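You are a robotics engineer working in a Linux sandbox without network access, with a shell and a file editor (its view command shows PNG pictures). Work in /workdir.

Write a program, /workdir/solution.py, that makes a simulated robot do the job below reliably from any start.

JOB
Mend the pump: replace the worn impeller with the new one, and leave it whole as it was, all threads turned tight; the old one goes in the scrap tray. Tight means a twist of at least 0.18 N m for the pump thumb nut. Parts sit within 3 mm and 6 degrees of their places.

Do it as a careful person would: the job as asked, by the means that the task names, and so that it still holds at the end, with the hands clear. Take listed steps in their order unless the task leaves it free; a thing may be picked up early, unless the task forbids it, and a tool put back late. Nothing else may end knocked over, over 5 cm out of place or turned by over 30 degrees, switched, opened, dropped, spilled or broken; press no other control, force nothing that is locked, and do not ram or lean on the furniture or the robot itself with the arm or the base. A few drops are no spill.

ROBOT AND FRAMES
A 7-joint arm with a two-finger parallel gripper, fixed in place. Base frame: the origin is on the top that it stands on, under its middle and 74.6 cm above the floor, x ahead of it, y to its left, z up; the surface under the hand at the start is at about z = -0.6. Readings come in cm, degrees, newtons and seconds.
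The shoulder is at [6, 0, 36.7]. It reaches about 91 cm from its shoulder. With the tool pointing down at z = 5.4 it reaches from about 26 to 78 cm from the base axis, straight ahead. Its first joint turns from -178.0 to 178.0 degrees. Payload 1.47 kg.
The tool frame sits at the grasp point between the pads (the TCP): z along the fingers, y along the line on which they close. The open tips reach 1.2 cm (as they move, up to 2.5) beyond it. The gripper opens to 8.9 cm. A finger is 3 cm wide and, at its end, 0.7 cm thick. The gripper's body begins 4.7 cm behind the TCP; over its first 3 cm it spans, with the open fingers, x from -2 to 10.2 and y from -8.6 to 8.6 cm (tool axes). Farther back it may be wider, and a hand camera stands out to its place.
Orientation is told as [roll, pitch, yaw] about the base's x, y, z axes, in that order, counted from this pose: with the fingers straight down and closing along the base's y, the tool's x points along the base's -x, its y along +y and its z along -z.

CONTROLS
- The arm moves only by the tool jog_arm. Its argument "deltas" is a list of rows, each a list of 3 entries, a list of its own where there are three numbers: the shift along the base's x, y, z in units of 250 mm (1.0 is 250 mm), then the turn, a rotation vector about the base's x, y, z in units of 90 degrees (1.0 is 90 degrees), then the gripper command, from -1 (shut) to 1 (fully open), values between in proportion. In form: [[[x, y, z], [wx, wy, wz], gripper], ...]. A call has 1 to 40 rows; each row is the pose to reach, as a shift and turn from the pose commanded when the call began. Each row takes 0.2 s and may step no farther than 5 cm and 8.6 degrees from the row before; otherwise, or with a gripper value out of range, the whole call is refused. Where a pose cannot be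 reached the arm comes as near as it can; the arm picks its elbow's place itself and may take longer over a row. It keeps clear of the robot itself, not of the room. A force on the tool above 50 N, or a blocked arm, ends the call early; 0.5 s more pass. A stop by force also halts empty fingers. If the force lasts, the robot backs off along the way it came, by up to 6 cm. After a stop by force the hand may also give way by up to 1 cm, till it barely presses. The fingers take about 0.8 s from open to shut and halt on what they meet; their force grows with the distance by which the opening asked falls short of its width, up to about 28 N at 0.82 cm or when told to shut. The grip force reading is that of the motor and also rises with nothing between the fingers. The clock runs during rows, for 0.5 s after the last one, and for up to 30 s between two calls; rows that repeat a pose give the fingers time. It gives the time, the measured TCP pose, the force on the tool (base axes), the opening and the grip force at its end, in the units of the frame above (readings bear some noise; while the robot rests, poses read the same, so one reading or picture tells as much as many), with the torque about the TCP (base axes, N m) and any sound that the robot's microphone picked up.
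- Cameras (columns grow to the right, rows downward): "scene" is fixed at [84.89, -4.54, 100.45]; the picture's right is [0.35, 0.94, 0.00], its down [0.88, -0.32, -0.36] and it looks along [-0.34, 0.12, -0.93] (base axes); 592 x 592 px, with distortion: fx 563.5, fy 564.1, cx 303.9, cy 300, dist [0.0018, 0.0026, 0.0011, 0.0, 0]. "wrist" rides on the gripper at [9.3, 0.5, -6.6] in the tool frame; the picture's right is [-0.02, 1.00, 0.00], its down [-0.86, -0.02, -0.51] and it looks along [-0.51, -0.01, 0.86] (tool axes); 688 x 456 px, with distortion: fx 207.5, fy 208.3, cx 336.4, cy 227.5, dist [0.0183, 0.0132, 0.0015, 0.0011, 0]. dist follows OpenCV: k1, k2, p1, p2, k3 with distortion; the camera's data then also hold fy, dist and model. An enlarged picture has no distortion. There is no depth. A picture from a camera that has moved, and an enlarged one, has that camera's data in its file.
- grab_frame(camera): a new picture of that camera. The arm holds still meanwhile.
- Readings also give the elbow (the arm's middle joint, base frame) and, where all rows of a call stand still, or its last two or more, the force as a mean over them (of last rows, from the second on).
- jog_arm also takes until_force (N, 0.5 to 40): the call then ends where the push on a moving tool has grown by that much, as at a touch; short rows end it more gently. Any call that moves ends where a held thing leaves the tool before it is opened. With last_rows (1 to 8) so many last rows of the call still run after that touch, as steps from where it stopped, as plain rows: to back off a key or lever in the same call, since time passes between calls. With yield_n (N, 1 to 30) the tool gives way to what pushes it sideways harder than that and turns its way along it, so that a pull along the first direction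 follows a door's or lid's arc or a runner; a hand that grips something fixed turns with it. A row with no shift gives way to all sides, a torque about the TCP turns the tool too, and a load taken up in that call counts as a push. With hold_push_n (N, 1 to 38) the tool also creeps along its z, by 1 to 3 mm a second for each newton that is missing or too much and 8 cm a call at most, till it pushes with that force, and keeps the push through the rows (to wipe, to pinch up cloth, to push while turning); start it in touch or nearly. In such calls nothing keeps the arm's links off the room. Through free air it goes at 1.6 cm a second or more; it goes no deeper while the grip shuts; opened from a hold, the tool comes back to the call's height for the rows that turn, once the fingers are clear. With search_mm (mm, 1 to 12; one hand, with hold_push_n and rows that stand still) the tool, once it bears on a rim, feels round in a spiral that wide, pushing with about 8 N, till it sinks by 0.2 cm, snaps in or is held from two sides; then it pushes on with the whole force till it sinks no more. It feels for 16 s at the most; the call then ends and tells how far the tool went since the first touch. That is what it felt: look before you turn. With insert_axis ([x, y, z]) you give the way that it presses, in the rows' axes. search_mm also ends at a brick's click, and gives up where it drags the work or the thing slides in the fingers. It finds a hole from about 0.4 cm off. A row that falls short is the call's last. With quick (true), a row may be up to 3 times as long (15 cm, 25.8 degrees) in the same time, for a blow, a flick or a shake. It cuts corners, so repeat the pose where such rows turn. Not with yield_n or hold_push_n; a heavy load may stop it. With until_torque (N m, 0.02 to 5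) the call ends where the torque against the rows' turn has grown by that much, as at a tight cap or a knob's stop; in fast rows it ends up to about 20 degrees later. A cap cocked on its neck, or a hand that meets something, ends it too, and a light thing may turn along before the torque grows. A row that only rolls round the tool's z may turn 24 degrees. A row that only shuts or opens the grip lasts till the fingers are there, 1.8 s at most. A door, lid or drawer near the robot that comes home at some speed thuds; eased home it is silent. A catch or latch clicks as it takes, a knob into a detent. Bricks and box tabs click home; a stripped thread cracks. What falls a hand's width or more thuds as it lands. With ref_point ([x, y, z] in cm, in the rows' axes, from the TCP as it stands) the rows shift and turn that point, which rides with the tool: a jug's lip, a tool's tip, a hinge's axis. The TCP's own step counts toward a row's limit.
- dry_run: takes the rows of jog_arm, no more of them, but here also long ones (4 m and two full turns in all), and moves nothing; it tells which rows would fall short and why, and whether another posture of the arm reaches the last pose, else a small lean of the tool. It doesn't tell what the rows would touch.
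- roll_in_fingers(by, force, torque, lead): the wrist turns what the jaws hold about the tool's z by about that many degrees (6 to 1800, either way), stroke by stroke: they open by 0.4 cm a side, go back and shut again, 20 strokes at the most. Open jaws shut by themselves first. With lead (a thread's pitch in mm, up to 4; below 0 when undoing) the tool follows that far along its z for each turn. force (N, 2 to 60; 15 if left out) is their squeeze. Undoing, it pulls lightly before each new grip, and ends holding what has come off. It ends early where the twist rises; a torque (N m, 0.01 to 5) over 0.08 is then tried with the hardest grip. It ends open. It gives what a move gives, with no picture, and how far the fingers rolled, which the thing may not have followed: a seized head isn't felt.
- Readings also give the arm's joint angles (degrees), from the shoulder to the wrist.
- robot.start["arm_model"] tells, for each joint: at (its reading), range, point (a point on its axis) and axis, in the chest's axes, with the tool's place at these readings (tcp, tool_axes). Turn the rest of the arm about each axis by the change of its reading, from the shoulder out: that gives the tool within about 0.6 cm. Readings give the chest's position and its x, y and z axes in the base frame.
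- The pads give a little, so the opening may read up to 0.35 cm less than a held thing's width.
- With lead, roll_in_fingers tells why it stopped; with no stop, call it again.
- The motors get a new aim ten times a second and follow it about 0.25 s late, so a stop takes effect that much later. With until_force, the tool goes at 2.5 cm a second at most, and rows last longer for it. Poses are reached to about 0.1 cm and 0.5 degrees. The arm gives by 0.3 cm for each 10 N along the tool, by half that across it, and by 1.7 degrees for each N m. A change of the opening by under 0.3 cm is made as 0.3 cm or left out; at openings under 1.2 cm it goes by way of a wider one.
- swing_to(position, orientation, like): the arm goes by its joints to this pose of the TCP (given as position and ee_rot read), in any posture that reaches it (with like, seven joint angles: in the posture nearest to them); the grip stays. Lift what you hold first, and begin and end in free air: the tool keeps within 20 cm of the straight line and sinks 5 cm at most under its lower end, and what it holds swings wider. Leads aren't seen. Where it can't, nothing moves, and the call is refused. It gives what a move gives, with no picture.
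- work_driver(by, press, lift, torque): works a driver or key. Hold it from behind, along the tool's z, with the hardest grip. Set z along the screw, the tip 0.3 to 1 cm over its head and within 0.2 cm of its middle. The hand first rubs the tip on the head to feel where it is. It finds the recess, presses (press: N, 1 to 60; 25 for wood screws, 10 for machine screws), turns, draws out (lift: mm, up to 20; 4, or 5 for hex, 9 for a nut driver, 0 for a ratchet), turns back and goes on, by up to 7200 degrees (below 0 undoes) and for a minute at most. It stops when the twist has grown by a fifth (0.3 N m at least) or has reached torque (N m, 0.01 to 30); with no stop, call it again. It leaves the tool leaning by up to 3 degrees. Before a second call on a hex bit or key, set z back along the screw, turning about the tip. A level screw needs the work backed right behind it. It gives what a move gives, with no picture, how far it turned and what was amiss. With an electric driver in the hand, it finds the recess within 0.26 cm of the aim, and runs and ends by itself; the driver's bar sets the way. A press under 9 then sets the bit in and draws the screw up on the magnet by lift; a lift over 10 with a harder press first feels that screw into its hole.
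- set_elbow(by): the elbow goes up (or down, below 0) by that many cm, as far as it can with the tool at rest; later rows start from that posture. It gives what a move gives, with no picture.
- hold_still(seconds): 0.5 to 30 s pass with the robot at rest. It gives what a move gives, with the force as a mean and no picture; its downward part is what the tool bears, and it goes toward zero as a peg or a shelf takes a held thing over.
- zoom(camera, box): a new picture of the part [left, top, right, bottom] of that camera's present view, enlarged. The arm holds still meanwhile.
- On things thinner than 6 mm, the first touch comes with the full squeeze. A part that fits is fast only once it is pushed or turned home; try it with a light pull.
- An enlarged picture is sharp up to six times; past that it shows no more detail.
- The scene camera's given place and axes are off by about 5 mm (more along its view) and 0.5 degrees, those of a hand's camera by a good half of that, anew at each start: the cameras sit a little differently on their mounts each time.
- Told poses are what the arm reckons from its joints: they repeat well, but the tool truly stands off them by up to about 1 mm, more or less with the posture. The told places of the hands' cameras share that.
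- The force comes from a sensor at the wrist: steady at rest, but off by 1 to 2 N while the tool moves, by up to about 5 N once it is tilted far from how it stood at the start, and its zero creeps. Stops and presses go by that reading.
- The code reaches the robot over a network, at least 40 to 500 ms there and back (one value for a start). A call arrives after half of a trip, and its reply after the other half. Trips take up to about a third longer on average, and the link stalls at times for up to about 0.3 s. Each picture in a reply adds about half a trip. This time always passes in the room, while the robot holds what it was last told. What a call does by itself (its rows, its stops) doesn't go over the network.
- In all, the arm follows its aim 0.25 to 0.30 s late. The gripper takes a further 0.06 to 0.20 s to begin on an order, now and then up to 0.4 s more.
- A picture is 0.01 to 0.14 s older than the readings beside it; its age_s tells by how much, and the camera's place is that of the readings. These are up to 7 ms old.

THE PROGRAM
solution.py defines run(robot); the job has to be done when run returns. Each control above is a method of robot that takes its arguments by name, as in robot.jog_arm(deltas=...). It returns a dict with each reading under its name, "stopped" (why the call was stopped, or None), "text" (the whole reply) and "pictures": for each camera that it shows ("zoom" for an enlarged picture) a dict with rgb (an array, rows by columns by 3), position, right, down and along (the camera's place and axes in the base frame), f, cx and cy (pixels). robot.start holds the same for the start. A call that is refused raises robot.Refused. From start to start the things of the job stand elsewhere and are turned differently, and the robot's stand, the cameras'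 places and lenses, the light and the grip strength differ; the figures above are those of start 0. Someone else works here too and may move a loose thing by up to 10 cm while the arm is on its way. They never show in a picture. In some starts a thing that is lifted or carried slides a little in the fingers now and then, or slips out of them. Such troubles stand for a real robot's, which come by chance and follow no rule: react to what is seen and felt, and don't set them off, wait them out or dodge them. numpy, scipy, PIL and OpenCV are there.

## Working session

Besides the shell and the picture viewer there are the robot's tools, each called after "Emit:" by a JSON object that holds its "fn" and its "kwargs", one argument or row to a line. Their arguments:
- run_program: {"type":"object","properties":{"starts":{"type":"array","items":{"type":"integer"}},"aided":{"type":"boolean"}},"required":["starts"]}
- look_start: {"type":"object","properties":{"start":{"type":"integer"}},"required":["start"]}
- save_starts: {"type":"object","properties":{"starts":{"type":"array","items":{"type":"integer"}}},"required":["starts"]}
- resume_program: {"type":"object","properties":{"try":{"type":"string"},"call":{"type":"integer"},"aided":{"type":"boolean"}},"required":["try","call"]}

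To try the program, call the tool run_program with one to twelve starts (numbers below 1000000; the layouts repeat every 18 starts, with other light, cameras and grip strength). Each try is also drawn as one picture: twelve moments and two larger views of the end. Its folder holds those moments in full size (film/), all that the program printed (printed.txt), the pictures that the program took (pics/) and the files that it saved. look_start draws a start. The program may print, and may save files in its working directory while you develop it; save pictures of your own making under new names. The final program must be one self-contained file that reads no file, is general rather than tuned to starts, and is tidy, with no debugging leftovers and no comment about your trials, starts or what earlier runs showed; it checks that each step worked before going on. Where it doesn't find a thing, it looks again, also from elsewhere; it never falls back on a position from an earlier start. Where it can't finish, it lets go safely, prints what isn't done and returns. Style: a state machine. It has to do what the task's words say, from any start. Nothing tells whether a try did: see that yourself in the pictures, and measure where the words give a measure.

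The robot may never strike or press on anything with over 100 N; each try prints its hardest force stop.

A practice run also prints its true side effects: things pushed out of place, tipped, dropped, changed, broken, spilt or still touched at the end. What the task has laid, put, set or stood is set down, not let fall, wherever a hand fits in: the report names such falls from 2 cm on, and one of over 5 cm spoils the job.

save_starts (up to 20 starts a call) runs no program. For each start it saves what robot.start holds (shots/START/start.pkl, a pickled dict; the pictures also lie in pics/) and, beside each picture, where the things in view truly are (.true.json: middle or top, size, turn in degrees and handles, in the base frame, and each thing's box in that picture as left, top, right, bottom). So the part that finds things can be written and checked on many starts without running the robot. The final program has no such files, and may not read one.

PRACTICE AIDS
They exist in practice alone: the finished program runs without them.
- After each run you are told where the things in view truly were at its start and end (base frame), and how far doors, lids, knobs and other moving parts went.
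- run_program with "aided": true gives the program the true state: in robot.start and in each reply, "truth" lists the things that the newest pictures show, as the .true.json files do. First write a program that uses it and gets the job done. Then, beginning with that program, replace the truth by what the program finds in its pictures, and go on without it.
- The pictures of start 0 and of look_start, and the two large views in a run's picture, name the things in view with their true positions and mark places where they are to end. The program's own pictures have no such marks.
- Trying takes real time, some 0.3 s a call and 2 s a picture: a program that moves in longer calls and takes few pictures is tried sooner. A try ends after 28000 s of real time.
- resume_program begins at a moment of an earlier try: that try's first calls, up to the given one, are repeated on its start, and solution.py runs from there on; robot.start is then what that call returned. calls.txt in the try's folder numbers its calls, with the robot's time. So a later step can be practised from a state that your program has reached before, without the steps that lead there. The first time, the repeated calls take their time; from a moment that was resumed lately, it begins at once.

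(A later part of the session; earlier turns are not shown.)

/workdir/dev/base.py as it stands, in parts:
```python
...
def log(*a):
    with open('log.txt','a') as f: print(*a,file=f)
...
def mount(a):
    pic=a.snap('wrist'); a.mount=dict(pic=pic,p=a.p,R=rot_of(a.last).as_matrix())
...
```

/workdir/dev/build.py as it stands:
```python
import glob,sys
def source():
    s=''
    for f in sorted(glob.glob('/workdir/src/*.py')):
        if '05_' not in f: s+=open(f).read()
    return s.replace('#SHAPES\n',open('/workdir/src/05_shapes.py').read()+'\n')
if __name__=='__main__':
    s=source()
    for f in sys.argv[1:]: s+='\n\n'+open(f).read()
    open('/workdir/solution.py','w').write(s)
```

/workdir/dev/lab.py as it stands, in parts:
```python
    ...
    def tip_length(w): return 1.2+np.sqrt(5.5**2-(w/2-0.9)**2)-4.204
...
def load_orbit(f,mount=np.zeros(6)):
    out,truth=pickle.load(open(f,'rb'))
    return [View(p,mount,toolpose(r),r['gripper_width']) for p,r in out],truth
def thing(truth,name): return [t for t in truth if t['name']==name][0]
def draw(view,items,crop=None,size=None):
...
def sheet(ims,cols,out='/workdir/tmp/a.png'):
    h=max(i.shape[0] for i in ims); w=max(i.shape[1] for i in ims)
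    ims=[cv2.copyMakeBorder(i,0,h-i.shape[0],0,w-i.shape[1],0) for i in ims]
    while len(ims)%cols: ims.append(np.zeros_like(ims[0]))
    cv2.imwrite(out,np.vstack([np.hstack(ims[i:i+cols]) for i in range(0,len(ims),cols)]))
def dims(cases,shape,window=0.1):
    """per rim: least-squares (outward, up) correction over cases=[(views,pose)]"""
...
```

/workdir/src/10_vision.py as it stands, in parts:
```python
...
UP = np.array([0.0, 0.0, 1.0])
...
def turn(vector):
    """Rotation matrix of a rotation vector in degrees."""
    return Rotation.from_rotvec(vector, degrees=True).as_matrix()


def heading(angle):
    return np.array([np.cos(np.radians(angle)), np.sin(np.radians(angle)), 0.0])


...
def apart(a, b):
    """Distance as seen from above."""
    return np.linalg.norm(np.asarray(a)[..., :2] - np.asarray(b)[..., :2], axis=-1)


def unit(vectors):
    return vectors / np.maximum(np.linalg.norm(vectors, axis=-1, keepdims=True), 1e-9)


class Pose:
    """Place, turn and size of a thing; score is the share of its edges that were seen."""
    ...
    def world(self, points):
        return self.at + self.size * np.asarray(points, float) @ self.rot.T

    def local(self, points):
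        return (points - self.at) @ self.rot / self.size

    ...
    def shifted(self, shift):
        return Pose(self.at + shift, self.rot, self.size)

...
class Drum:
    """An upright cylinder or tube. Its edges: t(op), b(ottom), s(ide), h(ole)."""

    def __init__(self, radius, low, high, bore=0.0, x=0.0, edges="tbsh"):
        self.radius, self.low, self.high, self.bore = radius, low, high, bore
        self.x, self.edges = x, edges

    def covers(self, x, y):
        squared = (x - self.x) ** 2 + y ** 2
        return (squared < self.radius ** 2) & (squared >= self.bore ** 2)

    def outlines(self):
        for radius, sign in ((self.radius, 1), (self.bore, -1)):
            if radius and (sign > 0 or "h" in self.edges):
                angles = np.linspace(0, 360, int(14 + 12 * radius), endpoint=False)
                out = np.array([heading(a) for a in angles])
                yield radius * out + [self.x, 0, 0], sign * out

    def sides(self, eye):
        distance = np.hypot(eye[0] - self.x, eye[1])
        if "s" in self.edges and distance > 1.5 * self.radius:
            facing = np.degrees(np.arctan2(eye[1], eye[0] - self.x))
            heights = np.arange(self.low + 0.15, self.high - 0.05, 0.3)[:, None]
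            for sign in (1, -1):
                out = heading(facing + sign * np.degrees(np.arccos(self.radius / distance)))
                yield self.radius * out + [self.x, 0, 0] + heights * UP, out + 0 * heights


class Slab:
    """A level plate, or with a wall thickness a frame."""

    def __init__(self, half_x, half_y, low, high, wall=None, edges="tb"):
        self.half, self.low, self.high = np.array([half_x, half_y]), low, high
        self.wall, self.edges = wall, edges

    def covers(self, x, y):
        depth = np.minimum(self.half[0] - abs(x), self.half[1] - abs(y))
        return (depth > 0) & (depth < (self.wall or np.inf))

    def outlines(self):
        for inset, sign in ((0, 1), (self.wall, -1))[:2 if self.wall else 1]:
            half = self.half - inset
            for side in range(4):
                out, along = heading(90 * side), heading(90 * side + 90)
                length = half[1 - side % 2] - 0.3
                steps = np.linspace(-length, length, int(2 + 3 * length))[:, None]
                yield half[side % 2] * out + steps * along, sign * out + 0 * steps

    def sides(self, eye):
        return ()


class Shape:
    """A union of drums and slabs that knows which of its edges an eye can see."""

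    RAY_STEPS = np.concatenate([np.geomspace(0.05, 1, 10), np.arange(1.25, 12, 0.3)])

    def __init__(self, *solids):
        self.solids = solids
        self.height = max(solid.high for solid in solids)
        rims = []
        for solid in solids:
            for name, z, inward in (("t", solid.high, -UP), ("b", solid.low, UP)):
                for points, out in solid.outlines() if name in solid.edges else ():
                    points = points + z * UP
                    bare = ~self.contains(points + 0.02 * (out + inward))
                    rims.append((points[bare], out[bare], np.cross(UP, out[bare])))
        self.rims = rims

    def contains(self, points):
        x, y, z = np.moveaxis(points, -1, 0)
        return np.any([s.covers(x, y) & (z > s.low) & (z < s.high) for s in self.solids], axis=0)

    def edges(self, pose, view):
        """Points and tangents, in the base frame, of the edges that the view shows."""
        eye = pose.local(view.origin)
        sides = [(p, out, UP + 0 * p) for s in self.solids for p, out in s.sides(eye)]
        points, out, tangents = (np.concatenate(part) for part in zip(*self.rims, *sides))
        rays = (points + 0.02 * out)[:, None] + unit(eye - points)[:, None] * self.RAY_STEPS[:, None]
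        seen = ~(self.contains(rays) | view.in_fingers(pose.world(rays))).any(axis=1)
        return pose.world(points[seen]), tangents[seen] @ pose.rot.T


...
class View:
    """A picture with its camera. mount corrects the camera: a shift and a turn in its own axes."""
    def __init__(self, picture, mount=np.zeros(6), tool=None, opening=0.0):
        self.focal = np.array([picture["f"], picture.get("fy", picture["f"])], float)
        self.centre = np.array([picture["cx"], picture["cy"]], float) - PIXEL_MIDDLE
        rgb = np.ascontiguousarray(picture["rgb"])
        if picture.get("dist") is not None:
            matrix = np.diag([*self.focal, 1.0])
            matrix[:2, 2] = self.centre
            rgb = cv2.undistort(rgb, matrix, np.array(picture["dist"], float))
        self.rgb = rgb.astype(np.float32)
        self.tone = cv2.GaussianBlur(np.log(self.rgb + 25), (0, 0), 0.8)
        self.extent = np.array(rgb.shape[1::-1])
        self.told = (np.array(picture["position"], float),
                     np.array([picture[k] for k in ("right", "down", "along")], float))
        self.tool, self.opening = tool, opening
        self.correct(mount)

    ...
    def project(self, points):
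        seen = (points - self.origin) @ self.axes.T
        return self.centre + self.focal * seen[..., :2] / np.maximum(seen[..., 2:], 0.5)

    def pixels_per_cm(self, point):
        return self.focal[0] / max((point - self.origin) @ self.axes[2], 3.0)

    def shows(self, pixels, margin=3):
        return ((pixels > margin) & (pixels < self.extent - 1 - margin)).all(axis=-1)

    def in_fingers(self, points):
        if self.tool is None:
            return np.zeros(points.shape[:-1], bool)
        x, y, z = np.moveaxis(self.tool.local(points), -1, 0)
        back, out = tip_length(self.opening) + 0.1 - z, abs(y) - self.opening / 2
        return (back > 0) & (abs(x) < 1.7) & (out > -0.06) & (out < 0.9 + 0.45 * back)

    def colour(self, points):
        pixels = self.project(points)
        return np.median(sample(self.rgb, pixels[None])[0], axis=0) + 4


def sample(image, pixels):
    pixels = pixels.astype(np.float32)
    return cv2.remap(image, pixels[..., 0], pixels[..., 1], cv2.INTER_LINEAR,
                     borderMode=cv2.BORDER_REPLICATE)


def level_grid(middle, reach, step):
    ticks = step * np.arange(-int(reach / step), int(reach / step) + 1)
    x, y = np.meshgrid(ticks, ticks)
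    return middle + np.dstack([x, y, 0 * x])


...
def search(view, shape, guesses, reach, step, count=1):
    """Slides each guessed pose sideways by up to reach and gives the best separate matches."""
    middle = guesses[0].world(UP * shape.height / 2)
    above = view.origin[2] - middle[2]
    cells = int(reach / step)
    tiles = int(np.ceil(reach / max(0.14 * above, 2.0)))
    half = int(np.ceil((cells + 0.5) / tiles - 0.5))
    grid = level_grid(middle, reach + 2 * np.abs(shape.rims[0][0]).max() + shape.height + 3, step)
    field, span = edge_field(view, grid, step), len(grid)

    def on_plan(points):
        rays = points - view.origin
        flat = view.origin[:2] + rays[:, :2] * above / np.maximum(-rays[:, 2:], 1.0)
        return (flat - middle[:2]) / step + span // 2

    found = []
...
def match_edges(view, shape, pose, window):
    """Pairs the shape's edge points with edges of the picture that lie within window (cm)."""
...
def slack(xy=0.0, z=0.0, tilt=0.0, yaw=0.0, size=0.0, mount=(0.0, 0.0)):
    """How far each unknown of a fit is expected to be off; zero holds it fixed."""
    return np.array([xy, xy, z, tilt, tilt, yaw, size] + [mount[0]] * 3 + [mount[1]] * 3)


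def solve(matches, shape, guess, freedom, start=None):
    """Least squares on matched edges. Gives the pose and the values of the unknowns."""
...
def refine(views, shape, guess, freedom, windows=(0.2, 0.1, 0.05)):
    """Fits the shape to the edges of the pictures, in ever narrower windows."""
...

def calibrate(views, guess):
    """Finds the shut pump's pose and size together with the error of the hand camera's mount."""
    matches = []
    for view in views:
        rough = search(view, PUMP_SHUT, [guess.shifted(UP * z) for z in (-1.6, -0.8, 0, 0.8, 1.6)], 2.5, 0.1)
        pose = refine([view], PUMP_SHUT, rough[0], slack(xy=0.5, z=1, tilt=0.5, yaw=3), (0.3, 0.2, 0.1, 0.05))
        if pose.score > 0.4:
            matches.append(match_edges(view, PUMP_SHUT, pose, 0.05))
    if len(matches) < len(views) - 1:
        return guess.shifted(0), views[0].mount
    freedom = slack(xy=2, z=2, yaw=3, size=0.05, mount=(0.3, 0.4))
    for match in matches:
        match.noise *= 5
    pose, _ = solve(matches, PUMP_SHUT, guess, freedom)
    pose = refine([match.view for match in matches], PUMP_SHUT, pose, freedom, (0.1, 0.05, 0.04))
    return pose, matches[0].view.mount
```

```bash
cd /workdir; cat > src/05_shapes.py <<'E'
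# Nominal measures; the common size factor of a start is fitted from the pictures.
STUD_X, STUD_TOP = 6.72, 10.35
IMPELLER_Z, CAP_Z, STRAINER_Z, RIM_Z, NUT_Z = 7.26, 9.40, 8.66, 9.16, 9.66


def body_solids():
    return [Slab(7.68, 5.75, 0.0, 0.6, edges="t"), Slab(3.2, 3.2, 0.6, 6.6, edges=""),
            Drum(4.42, 6.6, 7.1, edges=""), Drum(4.42, 7.1, STRAINER_Z, 3.45, edges="th"),
            Drum(4.42, STRAINER_Z, RIM_Z, 3.95, edges="th")]


def cover_solids(z=0.0):
    return [Slab(7.8, 1.06, z, z + 0.4), Drum(4.43, z, z + 0.4, edges="tb"),
            Drum(2.78, z + 0.4, z + 3.34), Drum(1.39, z + 3.34, z + 6.03, 0.99, edges="th")]


def pin_solids(x, radius, flat, low, high):
    return [Drum(radius, low, high - 0.2, x=x, edges="s"), Drum(flat, high - 0.2, high, x=x, edges="t")]


def stud_solids():
    return [s for x in (STUD_X, -STUD_X) for s in pin_solids(x, 0.29, 0.19, RIM_Z, STUD_TOP)]


def nut_solids(edges):
    return [Drum(1.32, NUT_Z, NUT_Z + 1.75, 0.3, x, edges) for x in (STUD_X, -STUD_X)]


def impeller_solids(z=0.0):
    return [Drum(2.88, z, z + 0.25, edges="t"), Drum(0.88, z + 0.25, z + 2.13, 0.42, edges="tsh")]


def cap_solids(z=0.0):
    return [Drum(0.96, z, z + 1.5, edges="bs"), Drum(0.9, z + 1.5, z + 1.58, edges="t")]


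def strainer_solids(z=0.0):
    return [Drum(3.8, z, z + 0.25, edges="t"), Drum(2.2, z + 0.25, z + 3.1, edges="t")]


PUMP_SHUT = Shape(*body_solids(), *cover_solids(RIM_Z), *nut_solids("tsh"))
PUMP_OPEN = Shape(*body_solids(), *stud_solids(), *impeller_solids(IMPELLER_Z), *pin_solids(0, 0.39, 0.24, 7.1, STUD_TOP))
COVER = Shape(*cover_solids(), *(Drum(0.36, 0.37, 0.43, x=x, edges="t") for x in (STUD_X, -STUD_X)))
IMPELLER, CAP, STRAINER = Shape(*impeller_solids()), Shape(*cap_solids()), Shape(*strainer_solids())
NUT = Shape(Drum(1.32, 0.0, 1.73, 0.3))
E
cat > tmp/t3.py <<'E'
exec(open('/workdir/dev/lab.py').read())
ims=[]
views,truth=load_orbit('runs/008_start7/cover.pkl')
g=Pose([50.3,31,-.4],turn(UP*-1),0.993)
ms=[]
for v in views:
    p=search(v,COVER,[g.shifted(UP*z) for z in (-.8,0,.8)],1.5,.1)[0]; p=refine([v],COVER,p,slack(.5,1,.5,3),(.3,.2,.1,.05)); ms.append(match_edges(v,COVER,p,.05)); ms[-1].noise*=5
fr=slack(2,0.01,0,3,.05,(.3,.4))
p,_=solve(ms,COVER,g,fr); p=refine(views,COVER,p,fr); M=views[0].mount; S=p.size
print(p.at,p.yaw,S,p.score,M); dims([(views,p)],COVER)
pickle.dump((M,S),open('tmp/m7.pkl','wb'))
for tag,sh,at,yaw in (('body',PUMP_OPEN,[52.3,12.9,-.4],-12),('strainer',STRAINER,[41.5,25.8,-.4],0),('imp',IMPELLER,[24.7,14.8,.33],0),('nut',NUT,[42.4,-3.2,-.4],0)):
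    views,truth=load_orbit(f'runs/008_start7/{tag}.pkl',M)
    g=Pose(at,turn(UP*yaw),S)
    p=refine(views,sh,g,slack(.3,0,0,2),(.3,.2,.1)); print(tag,p.at,p.yaw,p.score); dims([(views,p)],sh,.15)
    ims+=[draw(v,[(sh,p)],1.1,450) for v in views[1:3]]
sheet(ims,4)
E
python3 tmp/t3.py
```

```text
[50.351 31.048 -0.383] -1.2176289331738541 0.9873299974497908 0.80144525 [-0.006 -0.064  0.117 -0.073  0.235  0.011]
rim p0 [ 7.8  -0.76  0.4 ] n [1. 0.] N 16 d_out,d_z [ 0.002 -0.013] inl 0.75
rim p0 [7.5  1.06 0.4 ] n [0. 1.] N 40 d_out,d_z [-0.008  0.01 ] inl 1.00
rim p0 [-7.8   0.76  0.4 ] n [-1.  0.] N 15 d_out,d_z [-0.003 -0.045] inl 1.00
rim p0 [-7.5  -1.06  0.4 ] n [-0. -1.] N 40 d_out,d_z [-0.009 -0.004] inl 1.00
rim p0 [ 7.8  -0.76  0.  ] n [1. 0.] N 4 d_out,d_z [-0.01  0.  ] inl 1.00
rim p0 [7.5  1.06 0.  ] n [0. 1.] N 20 d_out,d_z [-0.004  0.008] inl 1.00
rim p0 [-7.8   0.76  0.  ] n [-1.  0.] N 2 d_out,d_z [-0.018  0.001] inl 1.00
rim p0 [-7.5  -1.06  0.  ] n [-0. -1.] N 20 d_out,d_z [-0.024 -0.069] inl 0.90
rim p0 [4.256 1.23  0.4  ] n [0.961 0.278] N 200 d_out,d_z [-0.005  0.021] inl 0.97
rim p0 [4.256 1.23  0.   ] n [0.961 0.278] N 91 d_out,d_z [-0.004  0.419] inl 0.86
rim p0 [2.78 0.   3.34] n [1. 0.] N 151 d_out,d_z [ 0.005 -0.015] inl 0.89
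rim p0 [2.78 0.   0.4 ] n [1. 0.] N 82 d_out,d_z [0.01  0.026] inl 0.84
rim p0 [1.39 0.   6.03] n [1. 0.] N 115 d_out,d_z [ 0.    -0.011] inl 0.95
rim p0 [0.99 0.   6.03] n [-1. -0.] N 100 d_out,d_z [-0.052 -0.004] inl 0.98
rim p0 [7.08 0.   0.43] n [1. 0.] N 72 d_out,d_z [0.021 0.005] inl 0.89
rim p0 [-6.36  0.    0.43] n [1. 0.] N 72 d_out,d_z [ 0.017 -0.019] inl 0.90
body [52.284 12.973 -0.4  ] -12.171956608900942 0.7299815
rim p0 [ 7.68 -5.45  0.6 ] n [1. 0.] N 30 d_out,d_z [-0.005 -0.065] inl 0.67
rim p0 [7.38 5.75 0.6 ] n [0. 1.] N 38 d_out,d_z [0.044 0.01 ] inl 0.97
rim p0 [-7.68  5.45  0.6 ] n [-1.  0.] N 32 d_out,d_z [-0.013  0.105] inl 0.88
rim p0 [-7.38 -5.75  0.6 ] n [-0. -1.] N 50 d_out,d_z [-0.029  0.059] inl 0.98
rim p0 [4.42 0.   8.66] n [1. 0.] N 87 d_out,d_z [0.004 0.503] inl 0.77
rim p0 [3.45 0.   8.66] n [-1. -0.] N 213 d_out,d_z [ 0.    -0.013] inl 0.90
rim p0 [4.42 0.   9.16] n [1. 0.] N 235 d_out,d_z [-0.    -0.036] inl 0.91
rim p0 [3.95 0.   9.16] n [-1. -0.] N 243 d_out,d_z [ 0.019 -0.035] inl 0.98
rim p0 [ 6.91  0.   10.35] n [1. 0.] N 51 d_out,d_z [-0.004 -0.006] inl 0.80
rim p0 [-6.53  0.   10.35] n [1. 0.] N 53 d_out,d_z [-0.004 -0.008] inl 0.79
rim p0 [2.88 0.   7.51] n [1. 0.] N 189 d_out,d_z [ 0.003 -0.014] inl 0.97
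rim p0 [0.88 0.   9.39] n [1. 0.] N 86 d_out,d_z [-0.011 -0.06 ] inl 0.92
rim p0 [0.42 0.   9.39] n [-1. -0.] N 42 d_out,d_z [-0.017 -0.02 ] inl 0.86
rim p0 [ 0.24  0.   10.35] n [1. 0.] N 58 d_out,d_z [-0.005 -0.069] inl 0.84
strainer [41.448 25.861 -0.4  ] -2.4812197975582055 0.6950983
rim p0 [3.8  0.   0.25] n [1. 0.] N 181 d_out,d_z [0.004 0.002] inl 0.78
rim p0 [2.2 0.  3.1] n [1. 0.] N 152 d_out,d_z [-0.024 -0.038] inl 0.64
imp [24.661 14.79   0.33 ] -0.010735966087795045 0.7577593
rim p0 [2.88 0.   0.25] n [1. 0.] N 178 d_out,d_z [ 0.002 -0.008] inl 0.90
rim p0 [0.88 0.   2.13] n [1. 0.] N 88 d_out,d_z [-0.013 -0.053] inl 0.86
rim p0 [0.42 0.   2.13] n [-1. -0.] N 76 d_out,d_z [ 0.009 -0.055] inl 0.97
nut [42.342 -3.15  -0.4  ] 0.002952745905300481 0.54068875
rim p0 [1.32 0.   1.73] n [1. 0.] N 116 d_out,d_z [-0.001 -0.047] inl 0.72
rim p0 [0.3  0.   1.73] n [-1. -0.] N 68 d_out,d_z [-0.017 -0.042] inl 0.79
rim p0 [1.32 0.   0.  ] n [1. 0.] N 57 d_out,d_z [-0.052  0.143] inl 0.33
```

View /workdir/tmp/a.png

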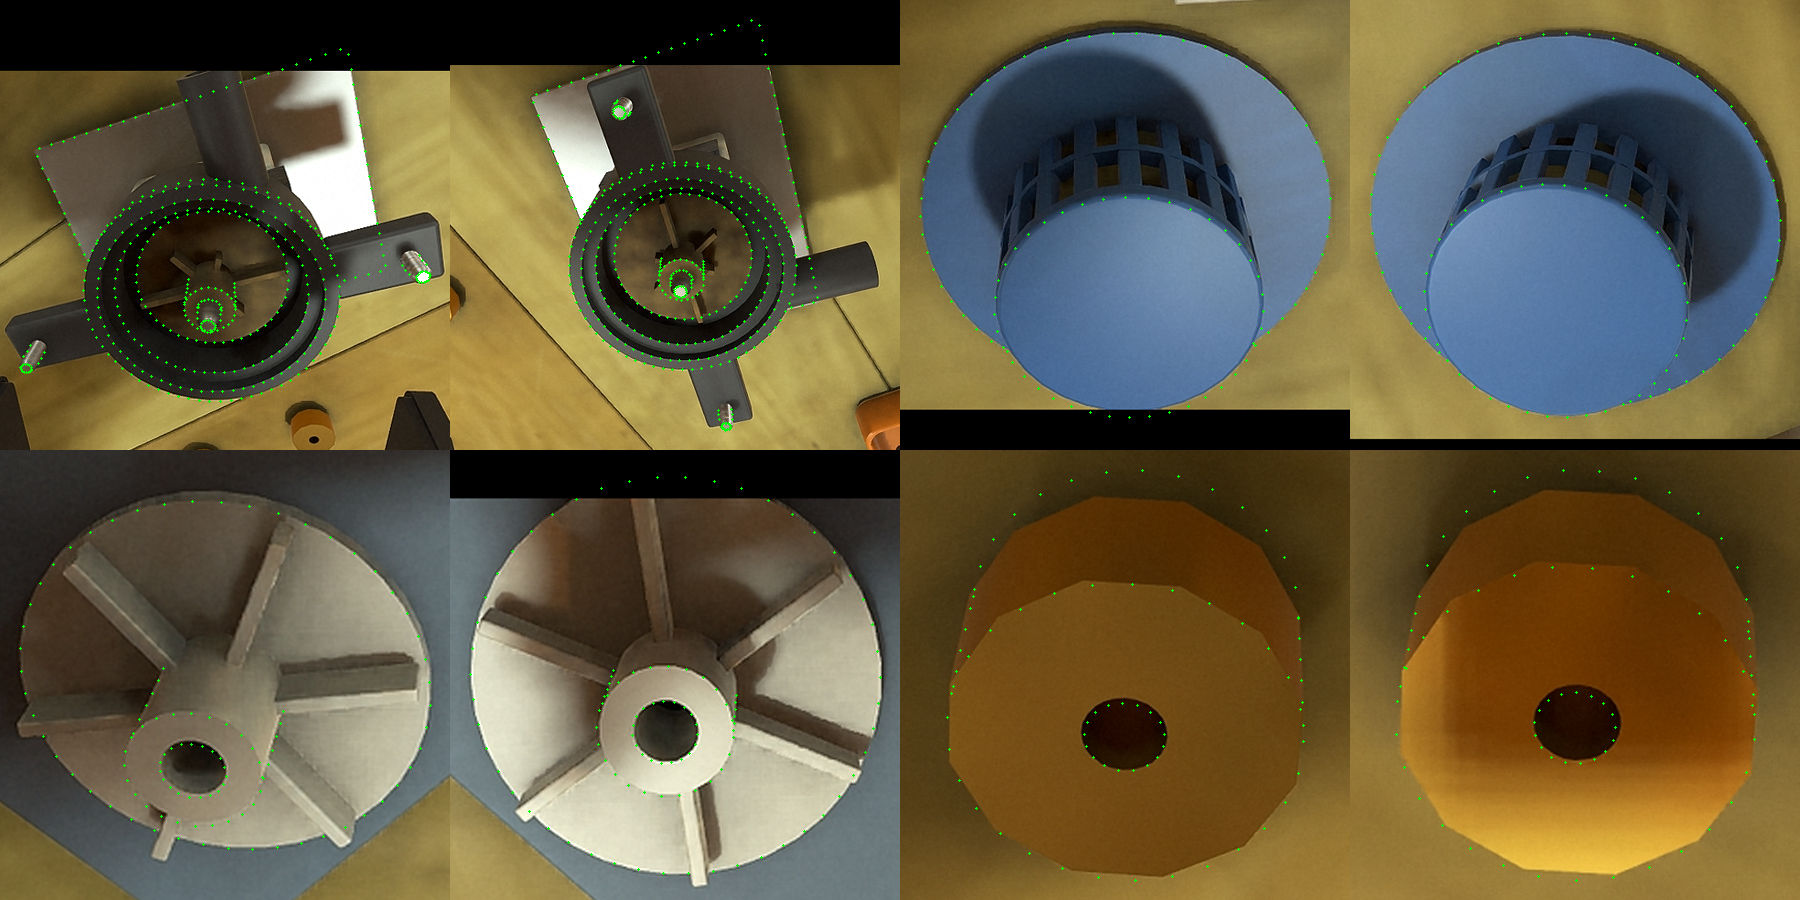

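```bash
cd /workdir; python3 - <<'E'
s=open('src/10_vision.py').read()
i=s.index('class Slab:'); j=s.index('class Shape:')
s=s[:i]+'''class Slab:
    """A level plate, or with a wall thickness a frame."""

    def __init__(self, half_x, half_y, low, high, wall=None, yaw=0.0, edges="tb"):
        self.half, self.low, self.high = np.array([half_x, half_y]), low, high
        self.wall, self.yaw, self.edges = wall, yaw, edges

    def covers(self, x, y):
        cos, sin, _ = heading(self.yaw)
        depth = np.minimum(self.half[0] - abs(cos * x + sin * y), self.half[1] - abs(cos * y - sin * x))
        return (depth > 0) & (depth < (self.wall or np.inf))

    def outlines(self):
        for inset, sign in ((0, 1), (self.wall, -1))[:2 if self.wall else 1]:
            half = self.half - inset
            for side in range(4):
                out, along = heading(self.yaw + 90 * side), heading(self.yaw + 90 * side + 90)
                length = half[1 - side % 2] - 0.3
                steps = np.linspace(-length, length, int(2 + 3 * length) * int(length > 0))[:, None]
                yield half[side % 2] * out + steps * along, sign * out + 0 * steps

    def sides(self, eye):
        return ()


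'''+s[j:]
s=s.replace("        self.rims = rims\n","        self.rims = rims\n        self.radius = apart(np.concatenate([rim[0] for rim in rims]), (0, 0)).max()\n")
s=s.replace("reach + 2 * np.abs(shape.rims[0][0]).max() + shape.height + 3","reach + 1.3 * shape.radius + 0.6 * shape.height + 1")
open('src/10_vision.py','w').write(s)
E
cat > src/05_shapes.py <<'E'
# Nominal measures; the parts' common size factor is fitted from the pictures.
STUD_X, PIN_TOP = 6.72, 10.36
IMPELLER_Z, CAP_Z, STRAINER_Z, RIM_Z, NUT_Z = 7.27, 9.40, 8.67, 9.16, 9.66


def body_solids():
    return [Slab(7.68, 5.75, 0.0, 0.6, edges="t"), Slab(3.2, 3.2, 0.6, 6.6, edges=""),
            Drum(4.42, 6.6, 7.1, edges=""), Drum(4.42, 7.1, STRAINER_Z, 3.45, edges="th"),
            Drum(4.42, STRAINER_Z, RIM_Z, 3.93, edges="th")]


def cover_solids(z=0.0):
    return [Slab(7.8, 1.06, z, z + 0.4), Drum(4.43, z, z + 0.4, edges="t"),
            Drum(2.78, z + 0.4, z + 3.33), Drum(1.39, z + 3.33, z + 6.03, 1.035, edges="th")]


def pin_solids(x, radius, flat, low, high):
    return [Drum(radius, low, high - 0.2, x=x, edges="s"), Drum(flat, high - 0.2, high, x=x, edges="t")]


def nut_solids(edges):
    return [Drum(1.32, NUT_Z+.35, NUT_Z + 1.73, 0.305, x, edges) for x in (STUD_X, -STUD_X)]


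def impeller_solids(z=0.0):
    return [Drum(2.88, z, z + 0.27, edges="t"), Drum(0.87, z + 0.27, z + 2.11, 0.42, edges="tsh")]


def cap_solids(z=0.0):
    return [Drum(0.96, z, z + 1.5, edges="bs"), Drum(0.9, z + 1.5, z + 1.58, edges="t")]


def strainer_solids(z=0.0):
    return [Drum(3.8, z, z + 0.29, edges="t"), Drum(2.18, z + 0.29, z + 3.1, edges="t")]


PUMP_SHUT = Shape(*body_solids(), *cover_solids(RIM_Z), *nut_solids("tsh"))
IMPELLER, CAP, STRAINER = Shape(*impeller_solids()), Shape(*cap_solids()), Shape(*strainer_solids())
VANED = Shape(*impeller_solids(), *(Slab(2.75, 0.1, 0.27, 0.85, yaw=a, edges="t") for a in (0, 60, 120)))
NUT = Shape(Drum(1.32, 0.35, 1.73, 0.305))
TRAY = Shape(Slab(7.0, 5.5, 0.0, 2.9, wall=0.6, edges="t"))
E
cat >> dev/lab.py <<'E'
def load_pic(f):
    p=json.load(open(f[:-4]+'.json')); p['rgb']=cv2.imread(f)[:,:,::-1]; return p
E
cat > tmp/t3.py <<'E'
exec(open('/workdir/dev/lab.py').read())
ims=[]
M,S=pickle.load(open('tmp/m7.pkl','rb'))
for tag,sh,at,yaw in (('imp',VANED,[24.7,14.8,.29],117),('nut',NUT,[42.4,-3.2,-.44],0)):
    views,truth=load_orbit(f'runs/008_start7/{tag}.pkl',M)
    g=Pose(at,turn(UP*yaw),S)
    p=refine(views,sh,g,slack(.3,0,0,2),(.2,.1,.1)); print(tag,p.at,p.yaw,p.score); dims([(views,p)],sh,.1)
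    ims+=[draw(v,[(sh,p)],1.1,400) for v in views[1:2]]
views=[View(load_pic(f'runs/007_start7/pics/{n}_zoom.png'),M) for n in (132,138)]
p=Pose([52.284,12.94,-.44+S*CAP_Z],size=S); dims([(views,p)],CAP,.15)
ims+=[draw(v,[(CAP,p)],1.2,400) for v in views]
for s in (0,4,6,9):
    r=pickle.load(open(f'runs/009_start{s}/survey.pkl','rb')); v=View(r['pictures']['scene']); t=thing(r['truth'],'drainer scrap')
    g=Pose(np.array(t['top'])-[0,0,.4],turn(UP*t['yaw']))
    p=search(v,TRAY,[g],3,.2)[0]; q=refine([v],TRAY,p,slack(.5,0,0,3),(.4,.3)); print(p.score,q.score,q.at-g.at)
    ims.append(draw(v,[(TRAY,q)],1.2,400))
sheet(ims,4)
E
python3 tmp/t3.py
```

```text
imp [24.655 14.793  0.29 ] 116.54731516696869 0.79659426
rim p0 [2.88 0.   0.27] n [1. 0.] N 169 d_out,d_z [0.003 0.007] inl 0.88
rim p0 [0.87 0.   2.11] n [1. 0.] N 88 d_out,d_z [-0.003  0.002] inl 0.91
rim p0 [0.42 0.   2.11] n [-1. -0.] N 76 d_out,d_z [0.008 0.001] inl 0.95
rim p0 [2.45 0.1  0.85] n [0. 1.] N 21 d_out,d_z [-0.003  0.109] inl 0.86
rim p0 [-2.45 -0.1   0.85] n [-0. -1.] N 21 d_out,d_z [0.018 0.064] inl 0.95
rim p0 [1.138 2.172 0.85 ] n [-0.866  0.5  ] N 20 d_out,d_z [0.003 0.068] inl 0.95
rim p0 [-1.138 -2.172  0.85 ] n [ 0.866 -0.5  ] N 21 d_out,d_z [0.007 0.073] inl 0.86
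rim p0 [-1.312  2.072  0.85 ] n [-0.866 -0.5  ] N 21 d_out,d_z [0.016 0.08 ] inl 0.90
rim p0 [ 1.312 -2.072  0.85 ] n [0.866 0.5  ] N 21 d_out,d_z [-0.002  0.086] inl 1.00
nut [42.341 -3.151 -0.44 ] -0.000506184622085732 0.7111226
rim p0 [1.32 0.   1.73] n [1. 0.] N 115 d_out,d_z [-0.001 -0.007] inl 0.70
rim p0 [0.305 0.    1.73 ] n [-1. -0.] N 68 d_out,d_z [-0.013 -0.001] inl 0.76
rim p0 [1.32 0.   0.35] n [1. 0.] N 59 d_out,d_z [0.018 0.145] inl 0.68
rim p0 [0.96 0.   0.  ] n [1. 0.] N 24 d_out,d_z [ 0.043 -0.029] inl 0.38
rim p0 [0.9  0.   1.58] n [1. 0.] N 47 d_out,d_z [-0.034 -0.032] inl 0.28
0.5723519921302795 0.6824324 [ 0.318 -0.716  0.   ]
0.543765127658844 0.69349515 [-0.773 -0.401 -0.   ]
0.5659815669059753 0.6013514 [ 0.076 -0.525  0.   ]
0.6259448528289795 0.7972973 [-0.247  0.064  0.   ]
```

View /workdir/tmp/a.png

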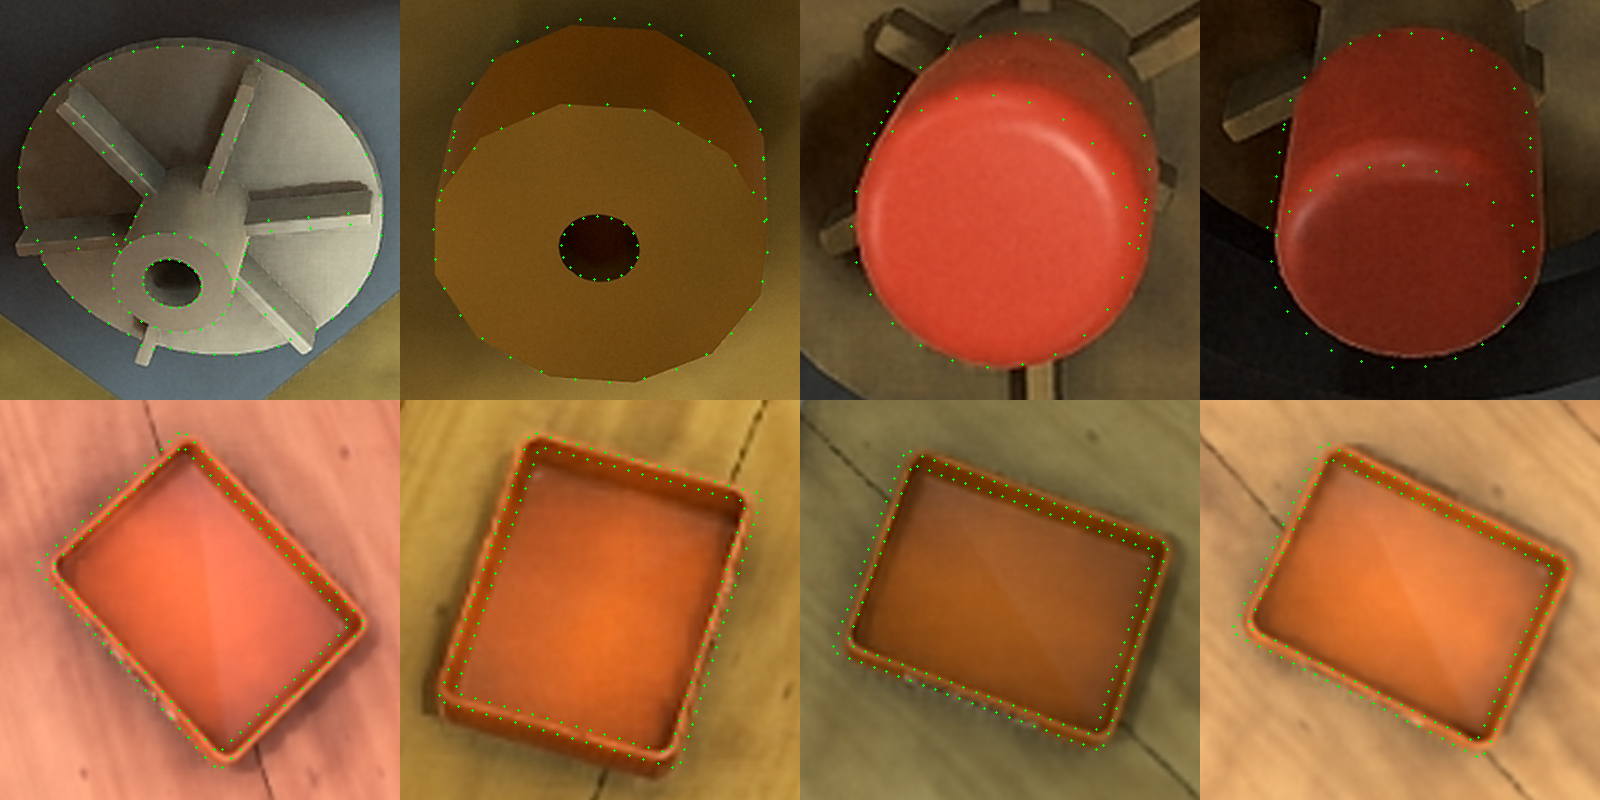

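```bash
cd /workdir; python3 - <<'E'
s=open('src/10_vision.py').read()
i=s.index('    def sides(self, eye):\n        distance'); j=s.index('class Slab:')
s=s[:i]+'''    def contours(self, eye):
        """The edges that depend on where the eye is, as points, outward normals and tangents."""
        middle = np.array([self.x, 0.0, 0.0])
        distance = apart(eye, middle)
        facing = np.degrees(np.arctan2(eye[1], eye[0] - self.x))
        graze = np.degrees(np.arccos(self.radius / max(distance, self.radius)))
        if "s" in self.edges and graze > 45:
            heights = np.arange(self.low + 0.15, self.high - 0.05, 0.3)[:, None]
            for out in (heading(facing + graze), heading(facing - graze)):
                yield middle + self.radius * out + heights * UP, out + 0 * heights, UP + 0 * heights
        if "r" in self.edges:
            out = np.array([heading(facing + a) for a in np.linspace(graze, 360 - graze, 16)])
            yield middle + self.radius * out + self.high * UP, out, np.cross(UP, out)

    def placed(self, x, z):
        return Drum(self.radius, self.low + z, self.high + z, self.bore, self.x + x, self.edges)


'''+s[j:]
s=s.replace('t(op), b(ottom), s(ide), h(ole).','t(op), b(ottom), s(ide), h(ole), r(ounded top).')
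s=s.replace('''    def sides(self, eye):
        return ()
''','''    def contours(self, eye):
        return ()

    def placed(self, x, z):
        return Slab(*self.half, self.low + z, self.high + z, self.wall, self.yaw, self.edges)
''')
s=s.replace('''        sides = [(p, out, UP + 0 * p) for s in self.solids for p, out in s.sides(eye)]
        points, out, tangents = (np.concatenate(part) for part in zip(*self.rims, *sides))
''','''        contours = [contour for solid in self.solids for contour in solid.contours(eye)]
        points, out, tangents = (np.concatenate(part) for part in zip(*self.rims, *contours))
''')
s=s.replace('''        seen = ~(self.contains(rays) | view.in_fingers(pose.world(rays))).any(axis=1)
        return pose.world(points[seen]), tangents[seen] @ pose.rot.T
''','''        seen = ~self.contains(rays).any(axis=1) & ~view.hides(pose.world(points))
        return pose.world(points[seen]), tangents[seen] @ pose.rot.T
''')
i=s.index('    def in_fingers('); j=s.index('    def colour(')
s=s[:i]+'''    def hides(self, points):
        """Which points lie behind the fingers, or behind the part that they hold."""
        hidden = np.zeros(len(points), bool)
        if self.tool is not None:
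            rays = points - self.origin
            ranges = np.minimum(np.arange(7, 16, 0.2), np.linalg.norm(rays, axis=1)[:, None] - 0.05)
            rays = self.origin + unit(rays)[:, None] * ranges[..., None]
            x, y, z = np.moveaxis(self.tool.local(rays), -1, 0)
            back, out = tip_length(self.opening) + 0.1 - z, abs(y) - self.opening / 2
            hidden = ((back > 0) & (abs(x) < 1.7) & (out > -0.06) & (out < 0.9 + 0.45 * back)).any(axis=1)
            for shape, pose in self.load:
                hidden |= shape.contains(pose.local(rays) * [0.96, 0.96, 1]).any(axis=1)
        return hidden

'''+s[j:]
s=s.replace("self.tool, self.opening = tool, opening","self.tool, self.opening, self.load = tool, opening, []")
s=s[:s.index('def calibrate(')]+'''def spot(view, shape, guesses, reach, freedom, count=1):
    """Search and fit in one: the matches within reach of the guesses, the best first."""
    step = max(0.07, reach / 150, 1 / view.pixels_per_cm(guesses[0].at))
    fits = []
    for rough in search(view, shape, guesses, reach, step, count):
        fit = refine([view], shape, rough, freedom, (max(0.15, 1.5 * step), 0.1, 0.05))
        fit.score = (fit.score + min(1.3 * rough.score, 1)) / 2 if count > 1 else fit.score
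        fits.append(fit)
    return sorted(fits, key=lambda pose: -pose.score)


def spun(pose, angles):
    """The pose turned about the vertical by each of the angles."""
    return [Pose(pose.at, turn(UP * angle) @ pose.rot, pose.size) for angle in angles]


def calibrate(views, guess):
    """Finds the shut pump's pose and size together with the error of the hand camera's mount."""
    matches = []
    guesses = [pose.shifted(UP * z) for pose in spun(guess, (-2, 0, 2)) for z in (-1.6, -0.8, 0, 0.8, 1.6)]
    for view in views:
        rough = search(view, SHUT_PUMP, guesses, 2.0, 0.1)[0]
        pose = refine([view], SHUT_PUMP, rough, slack(xy=0.5, z=1, tilt=0.5, yaw=3), (0.3, 0.2, 0.1, 0.05))
        if pose.score > SEEN:
            matches.append(match_edges(view, SHUT_PUMP, pose, 0.05))
            matches[-1].noise *= 5
    if len(matches) < len(views):
        return guess.shifted(0), views[0].mount
    freedom = slack(xy=2, z=0.4, yaw=3, size=0.05, mount=(0.3, 0.4))
    pose, _ = solve(matches, SHUT_PUMP, guess, freedom)
    pose = refine(views, SHUT_PUMP_BUT_NUTS, pose, freedom, (0.1, 0.05, 0.04))
    return pose, views[0].mount


class TableMap:
    """How far each place around the pump is from anything that is not bare table top."""

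    STEP, REACH = 0.25, 42

    def __init__(self, view, pump):
        self.middle = pump.at
        grid = level_grid(pump.at, self.REACH, self.STEP)
        pixels = view.project(grid)
        plan = sample(cv2.medianBlur(view.rgb.astype(np.uint8), 5), pixels)
        tone = cv2.GaussianBlur(np.log(plan.astype(np.float32) + 12), (0, 0), 1.0)
        hue = np.diff(tone, axis=2) * [1.5, 1.0]
        distance = apart(grid, pump.at)
        around = (distance > 11) & (distance < 22) & view.shows(pixels)
        strange = np.linalg.norm(hue - np.median(hue[around], axis=0), axis=2) > 0.3
        steps = np.sqrt(sum(np.gradient(np.dstack([0.4 * tone, hue]), axis=k) ** 2 for k in (0, 1)).sum(axis=2))
        taken = (strange | (steps > 0.06) | ~view.shows(pixels)).astype(np.uint8)
        _, patches, sizes, _ = cv2.connectedComponentsWithStats(taken)
        taken[sizes[patches, cv2.CC_STAT_AREA] < 40] = 0
        _, regions = cv2.connectedComponents(1 - cv2.dilate(taken, np.ones((3, 3), np.uint8)))
        share = np.bincount(regions[around], minlength=regions.max() + 1) / around.sum()
        bare = (regions > 0) & (share[regions] > 0.08)
        self.distances = cv2.distanceTransform(bare.astype(np.uint8), cv2.DIST_L2, 5) * self.STEP

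    def room(self, points):
        cells = (np.atleast_2d(points)[:, :2] - self.middle[:2] + self.REACH) / self.STEP
        return sample(self.distances, cells[None])[0]
'''
open('src/10_vision.py','w').write(s)
E
cat > src/00_head.py <<'E'
"""Replaces the worn impeller of the drain pump.

Things are found by fitting their outlines to the edges in the pictures. The class Job is the
state machine. Lengths are in cm, angles in degrees, forces in N and torques in N m.
"""
import itertools
from types import SimpleNamespace

import cv2
import numpy as np
from scipy.optimize import least_squares
from scipy.spatial.transform import Rotation

SEEN = 0.42           # the share of a thing's edges that a picture has to show
PIXEL_MIDDLE = 0.5
E
cat > src/05_shapes.py <<'E'
# Nominal measures. The size factor that the pump's parts share is fitted from the pictures.
STUD_X, PIN_TOP, THREAD_PITCH = 6.72, 10.36, 0.1
IMPELLER_Z, CAP_Z, STRAINER_Z, RIM_Z, NUT_Z = 7.27, 9.40, 8.67, 9.16, 9.66
BOARD_HEIGHT, TRAY_FLOOR = 0.76, 0.4


def pin(x, radius, flat, low):
    return [Drum(radius, low, PIN_TOP - 0.2, x=x, edges="s"), Drum(flat, PIN_TOP - 0.2, PIN_TOP, x=x, edges="t")]


def placed(shape, x, z):
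    return [solid.placed(x, z) for solid in shape.solids]


BODY = Shape(Slab(7.68, 5.75, 0.0, 0.6, edges="t"), Slab(3.2, 3.2, 0.6, 6.6, edges=""),
             Drum(4.42, 6.6, 7.1, edges=""), Drum(4.4, 7.1, STRAINER_Z, 3.9, edges=""),
             Drum(3.93, 7.1, STRAINER_Z, 3.45, edges="th"), Drum(4.42, STRAINER_Z, RIM_Z, 3.93, edges="th"),
             *pin(0, 0.39, 0.24, 7.1), *pin(STUD_X, 0.29, 0.19, RIM_Z), *pin(-STUD_X, 0.29, 0.19, RIM_Z))
ROUND_IMPELLER = Shape(Drum(2.88, 0.0, 0.27, edges="t"), Drum(0.87, 0.27, 2.11, 0.415, edges="tsh"))
IMPELLER = Shape(*ROUND_IMPELLER.solids, *(Slab(2.75, 0.105, 0.27, 0.93, yaw=a, edges="t") for a in (0, 60, 120)))
CAP = Shape(Drum(0.96, 0.0, 1.45, edges="bs"), Drum(0.88, 1.45, 1.55, edges="r"))
STRAINER = Shape(Drum(3.8, 0.0, 0.29, edges="t"), Drum(2.18, 0.29, 3.1, edges="t"))
ROUND_COVER = Shape(Drum(4.43, 0.0, 0.4, edges="t"), Drum(2.78, 0.4, 3.33), Drum(1.39, 3.33, 6.03, 1.035, edges="th"))
COVER = Shape(*ROUND_COVER.solids, Slab(7.8, 1.06, 0.0, 0.4),
              *(Drum(0.38, 0.39, 0.43, x=x, edges="t") for x in (STUD_X, -STUD_X)))
NUT = Shape(Drum(1.32, 0.48, 1.73, 0.31))
TRAY = Shape(Slab(6.9, 5.4, 0.0, 2.9, wall=0.45, edges="t"))
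SHUT_PUMP = Shape(*BODY.solids, *placed(COVER, 0, RIM_Z), *placed(NUT, STUD_X, NUT_Z), *placed(NUT, -STUD_X, NUT_Z))
# The nuts may sit short of tight, so they take no part in the calibration.
SHUT_PUMP_BUT_NUTS = Shape(*BODY.solids, *placed(COVER, 0, RIM_Z),
                           *(Drum(1.4, NUT_Z, NUT_Z + 1.9, x=x, edges="") for x in (STUD_X, -STUD_X)))
E
cat > tmp/t4.py <<'E'
exec(open('/workdir/dev/lab.py').read())
ims=[]
for s in (0,1,3,4,6,9,10,15,2,5,8,13,16,17,11,12):
    f=f'runs/009_start{s}/survey.pkl'
    r=pickle.load(open(f if glob.glob(f) else f'shots/{s}/start.pkl','rb')); v=View(r['pictures']['scene'])
    mid=v.origin-v.axes[2]*(v.origin[2]+.5)/v.axes[2][2]
    t=time.time()
    cs=spot(v,ROUND_COVER,[Pose(mid+UP*RIM_Z)],45,slack(.5,size=.03),4)
    ps=[spot(v,SHUT_PUMP,spun(c.shifted(-UP*RIM_Z*c.size),range(0,180,4)),1.0,slack(.5,yaw=3,size=.03))[0] for c in cs]
    p=max(ps,key=lambda p:p.score); t1=time.time()
    ts=spot(v,TRAY,spun(Pose(mid),range(0,180,8)),50,slack(.5,yaw=4),4); t2=time.time()
    im=spot(v,ROUND_IMPELLER,[Pose(mid+UP*.76,size=p.size)],45,slack(.5,tilt=5),4); t3=time.time()
    f=lambda L:[round(float(x.score),2) for x in L]
    col=lambda p,r,z:np.round(-np.diff(np.log(v.colour(p.world([r*heading(a)+UP*z for a in range(0,360,25)])))),2)
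    print(s,'cover',f(cs),'pump',f(ps),'tray',f(ts),col(ts[0],4,.4),'imp',f(im),col(im[0],2,.3),'t %.1f %.1f %.1f'%(t1-t,t2-t1,t3-t2))
    m=TableMap(v,p); g=level_grid(p.at,42,.25)
    I=sample(draw(v,[(SHUT_PUMP,p),(TRAY,ts[0]),(ROUND_IMPELLER,im[0])]),v.project(g)); I[m.distances==0,0]=255
    ims.append(cv2.resize(I[::-1],(400,400)))
sheet(ims,4)
E
python3 tmp/t4.py
```

```text
0 cover [0.68, 0.37, 0.31, 0.29] pump [0.82, 0.27, 0.18, 0.18] tray [0.65, 0.46, 0.46, 0.43] [0.73 0.34] imp [0.76, 0.49, 0.36, 0.31] [0.19 0.04] t 1.2 0.5 0.1
1 cover [0.71, 0.4, 0.33, 0.31] pump [0.79, 0.28, 0.23, 0.22] tray [0.66, 0.54, 0.49, 0.38] [0.68 0.61] imp [0.84, 0.5, 0.44, 0.36] [0.11 0.11] t 1.2 0.5 0.1
3 cover [0.66, 0.46, 0.31, 0.28] pump [0.83, 0.28, 0.21, 0.2] tray [0.62, 0.55, 0.51, 0.41] [0.7 0.6] imp [0.86, 0.47, 0.42, 0.35] [0.14 0.2 ] t 1.2 0.5 0.1
4 cover [0.67, 0.46, 0.35, 0.33] pump [0.82, 0.25, 0.23, 0.25] tray [0.71, 0.59, 0.49, 0.45] [0.75 0.89] imp [0.85, 0.51, 0.35, 0.31] [0.08 0.18] t 1.2 0.5 0.1
6 cover [0.72, 0.45, 0.34, 0.31] pump [0.77, 0.26, 0.24, 0.21] tray [0.66, 0.47, 0.39, 0.38] [0.57 0.84] imp [0.81, 0.45, 0.4, 0.33] [0.06 0.1 ] t 1.2 0.4 0.1
9 cover [0.68, 0.38, 0.3, 0.27] pump [0.79, 0.21, 0.22, 0.21] tray [0.77, 0.53, 0.44, 0.39] [0.6  0.65] imp [0.89, 0.52, 0.43, 0.37] [0.08 0.2 ] t 1.3 0.5 0.1
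10 cover [0.63, 0.43, 0.32, 0.31] pump [0.81, 0.24, 0.26, 0.19] tray [0.64, 0.51, 0.46, 0.4] [0.49 0.69] imp [0.86, 0.49, 0.45, 0.33] [0.03 0.08] t 1.3 0.5 0.1
15 cover [0.7, 0.46, 0.33, 0.28] pump [0.74, 0.25, 0.24, 0.16] tray [0.72, 0.51, 0.42, 0.39] [0.74 0.44] imp [0.82, 0.48, 0.42, 0.4] [0.1  0.05] t 1.2 0.4 0.1
2 cover [0.7, 0.42, 0.3, 0.25] pump [0.8, 0.3, 0.21, 0.2] tray [0.67, 0.47, 0.41, 0.36] [0.58 0.81] imp [0.77, 0.47, 0.38, 0.33] [0.19 0.23] t 1.2 0.5 0.1
5 cover [0.69, 0.41, 0.31, 0.26] pump [0.77, 0.24, 0.24, 0.15] tray [0.64, 0.52, 0.41, 0.4] [0.53 0.55] imp [0.83, 0.45, 0.4, 0.33] [0.   0.07] t 1.3 0.5 0.1
8 cover [0.75, 0.43, 0.29, 0.28] pump [0.8, 0.26, 0.21, 0.19] tray [0.61, 0.5, 0.49, 0.46] [0.57 0.65] imp [0.86, 0.48, 0.38, 0.35] [0.05 0.08] t 1.3 0.5 0.1
13 cover [0.67, 0.4, 0.36, 0.32] pump [0.74, 0.26, 0.23, 0.17] tray [0.71, 0.47, 0.46, 0.4] [0.54 0.78] imp [0.86, 0.5, 0.36, 0.34] [0.26 0.38] t 1.3 0.5 0.1
16 cover [0.7, 0.41, 0.31, 0.27] pump [0.83, 0.26, 0.21, 0.19] tray [0.69, 0.54, 0.53, 0.49] [0.67 0.58] imp [0.84, 0.48, 0.44, 0.41] [0.07 0.04] t 1.2 0.5 0.1
17 cover [0.69, 0.33, 0.31, 0.3] pump [0.8, 0.18, 0.2, 0.19] tray [0.71, 0.54, 0.5, 0.37] [0.59 0.36] imp [0.47, 0.37, 0.34, 0.33] [0.03 0.12] t 1.3 0.5 0.1
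11 cover [0.72, 0.41, 0.3, 0.26] pump [0.8, 0.27, 0.24, 0.21] tray [0.62, 0.54, 0.5, 0.44] [0.76 1.12] imp [0.93, 0.44, 0.4, 0.33] [0.11 0.1 ] t 1.2 0.5 0.1
12 cover [0.77, 0.42, 0.33, 0.29] pump [0.8, 0.23, 0.22, 0.21] tray [0.66, 0.55, 0.49, 0.38] [0.68 1.06] imp [0.9, 0.47, 0.42, 0.38] [0.16 0.15] t 1.3 0.5 0.1
```

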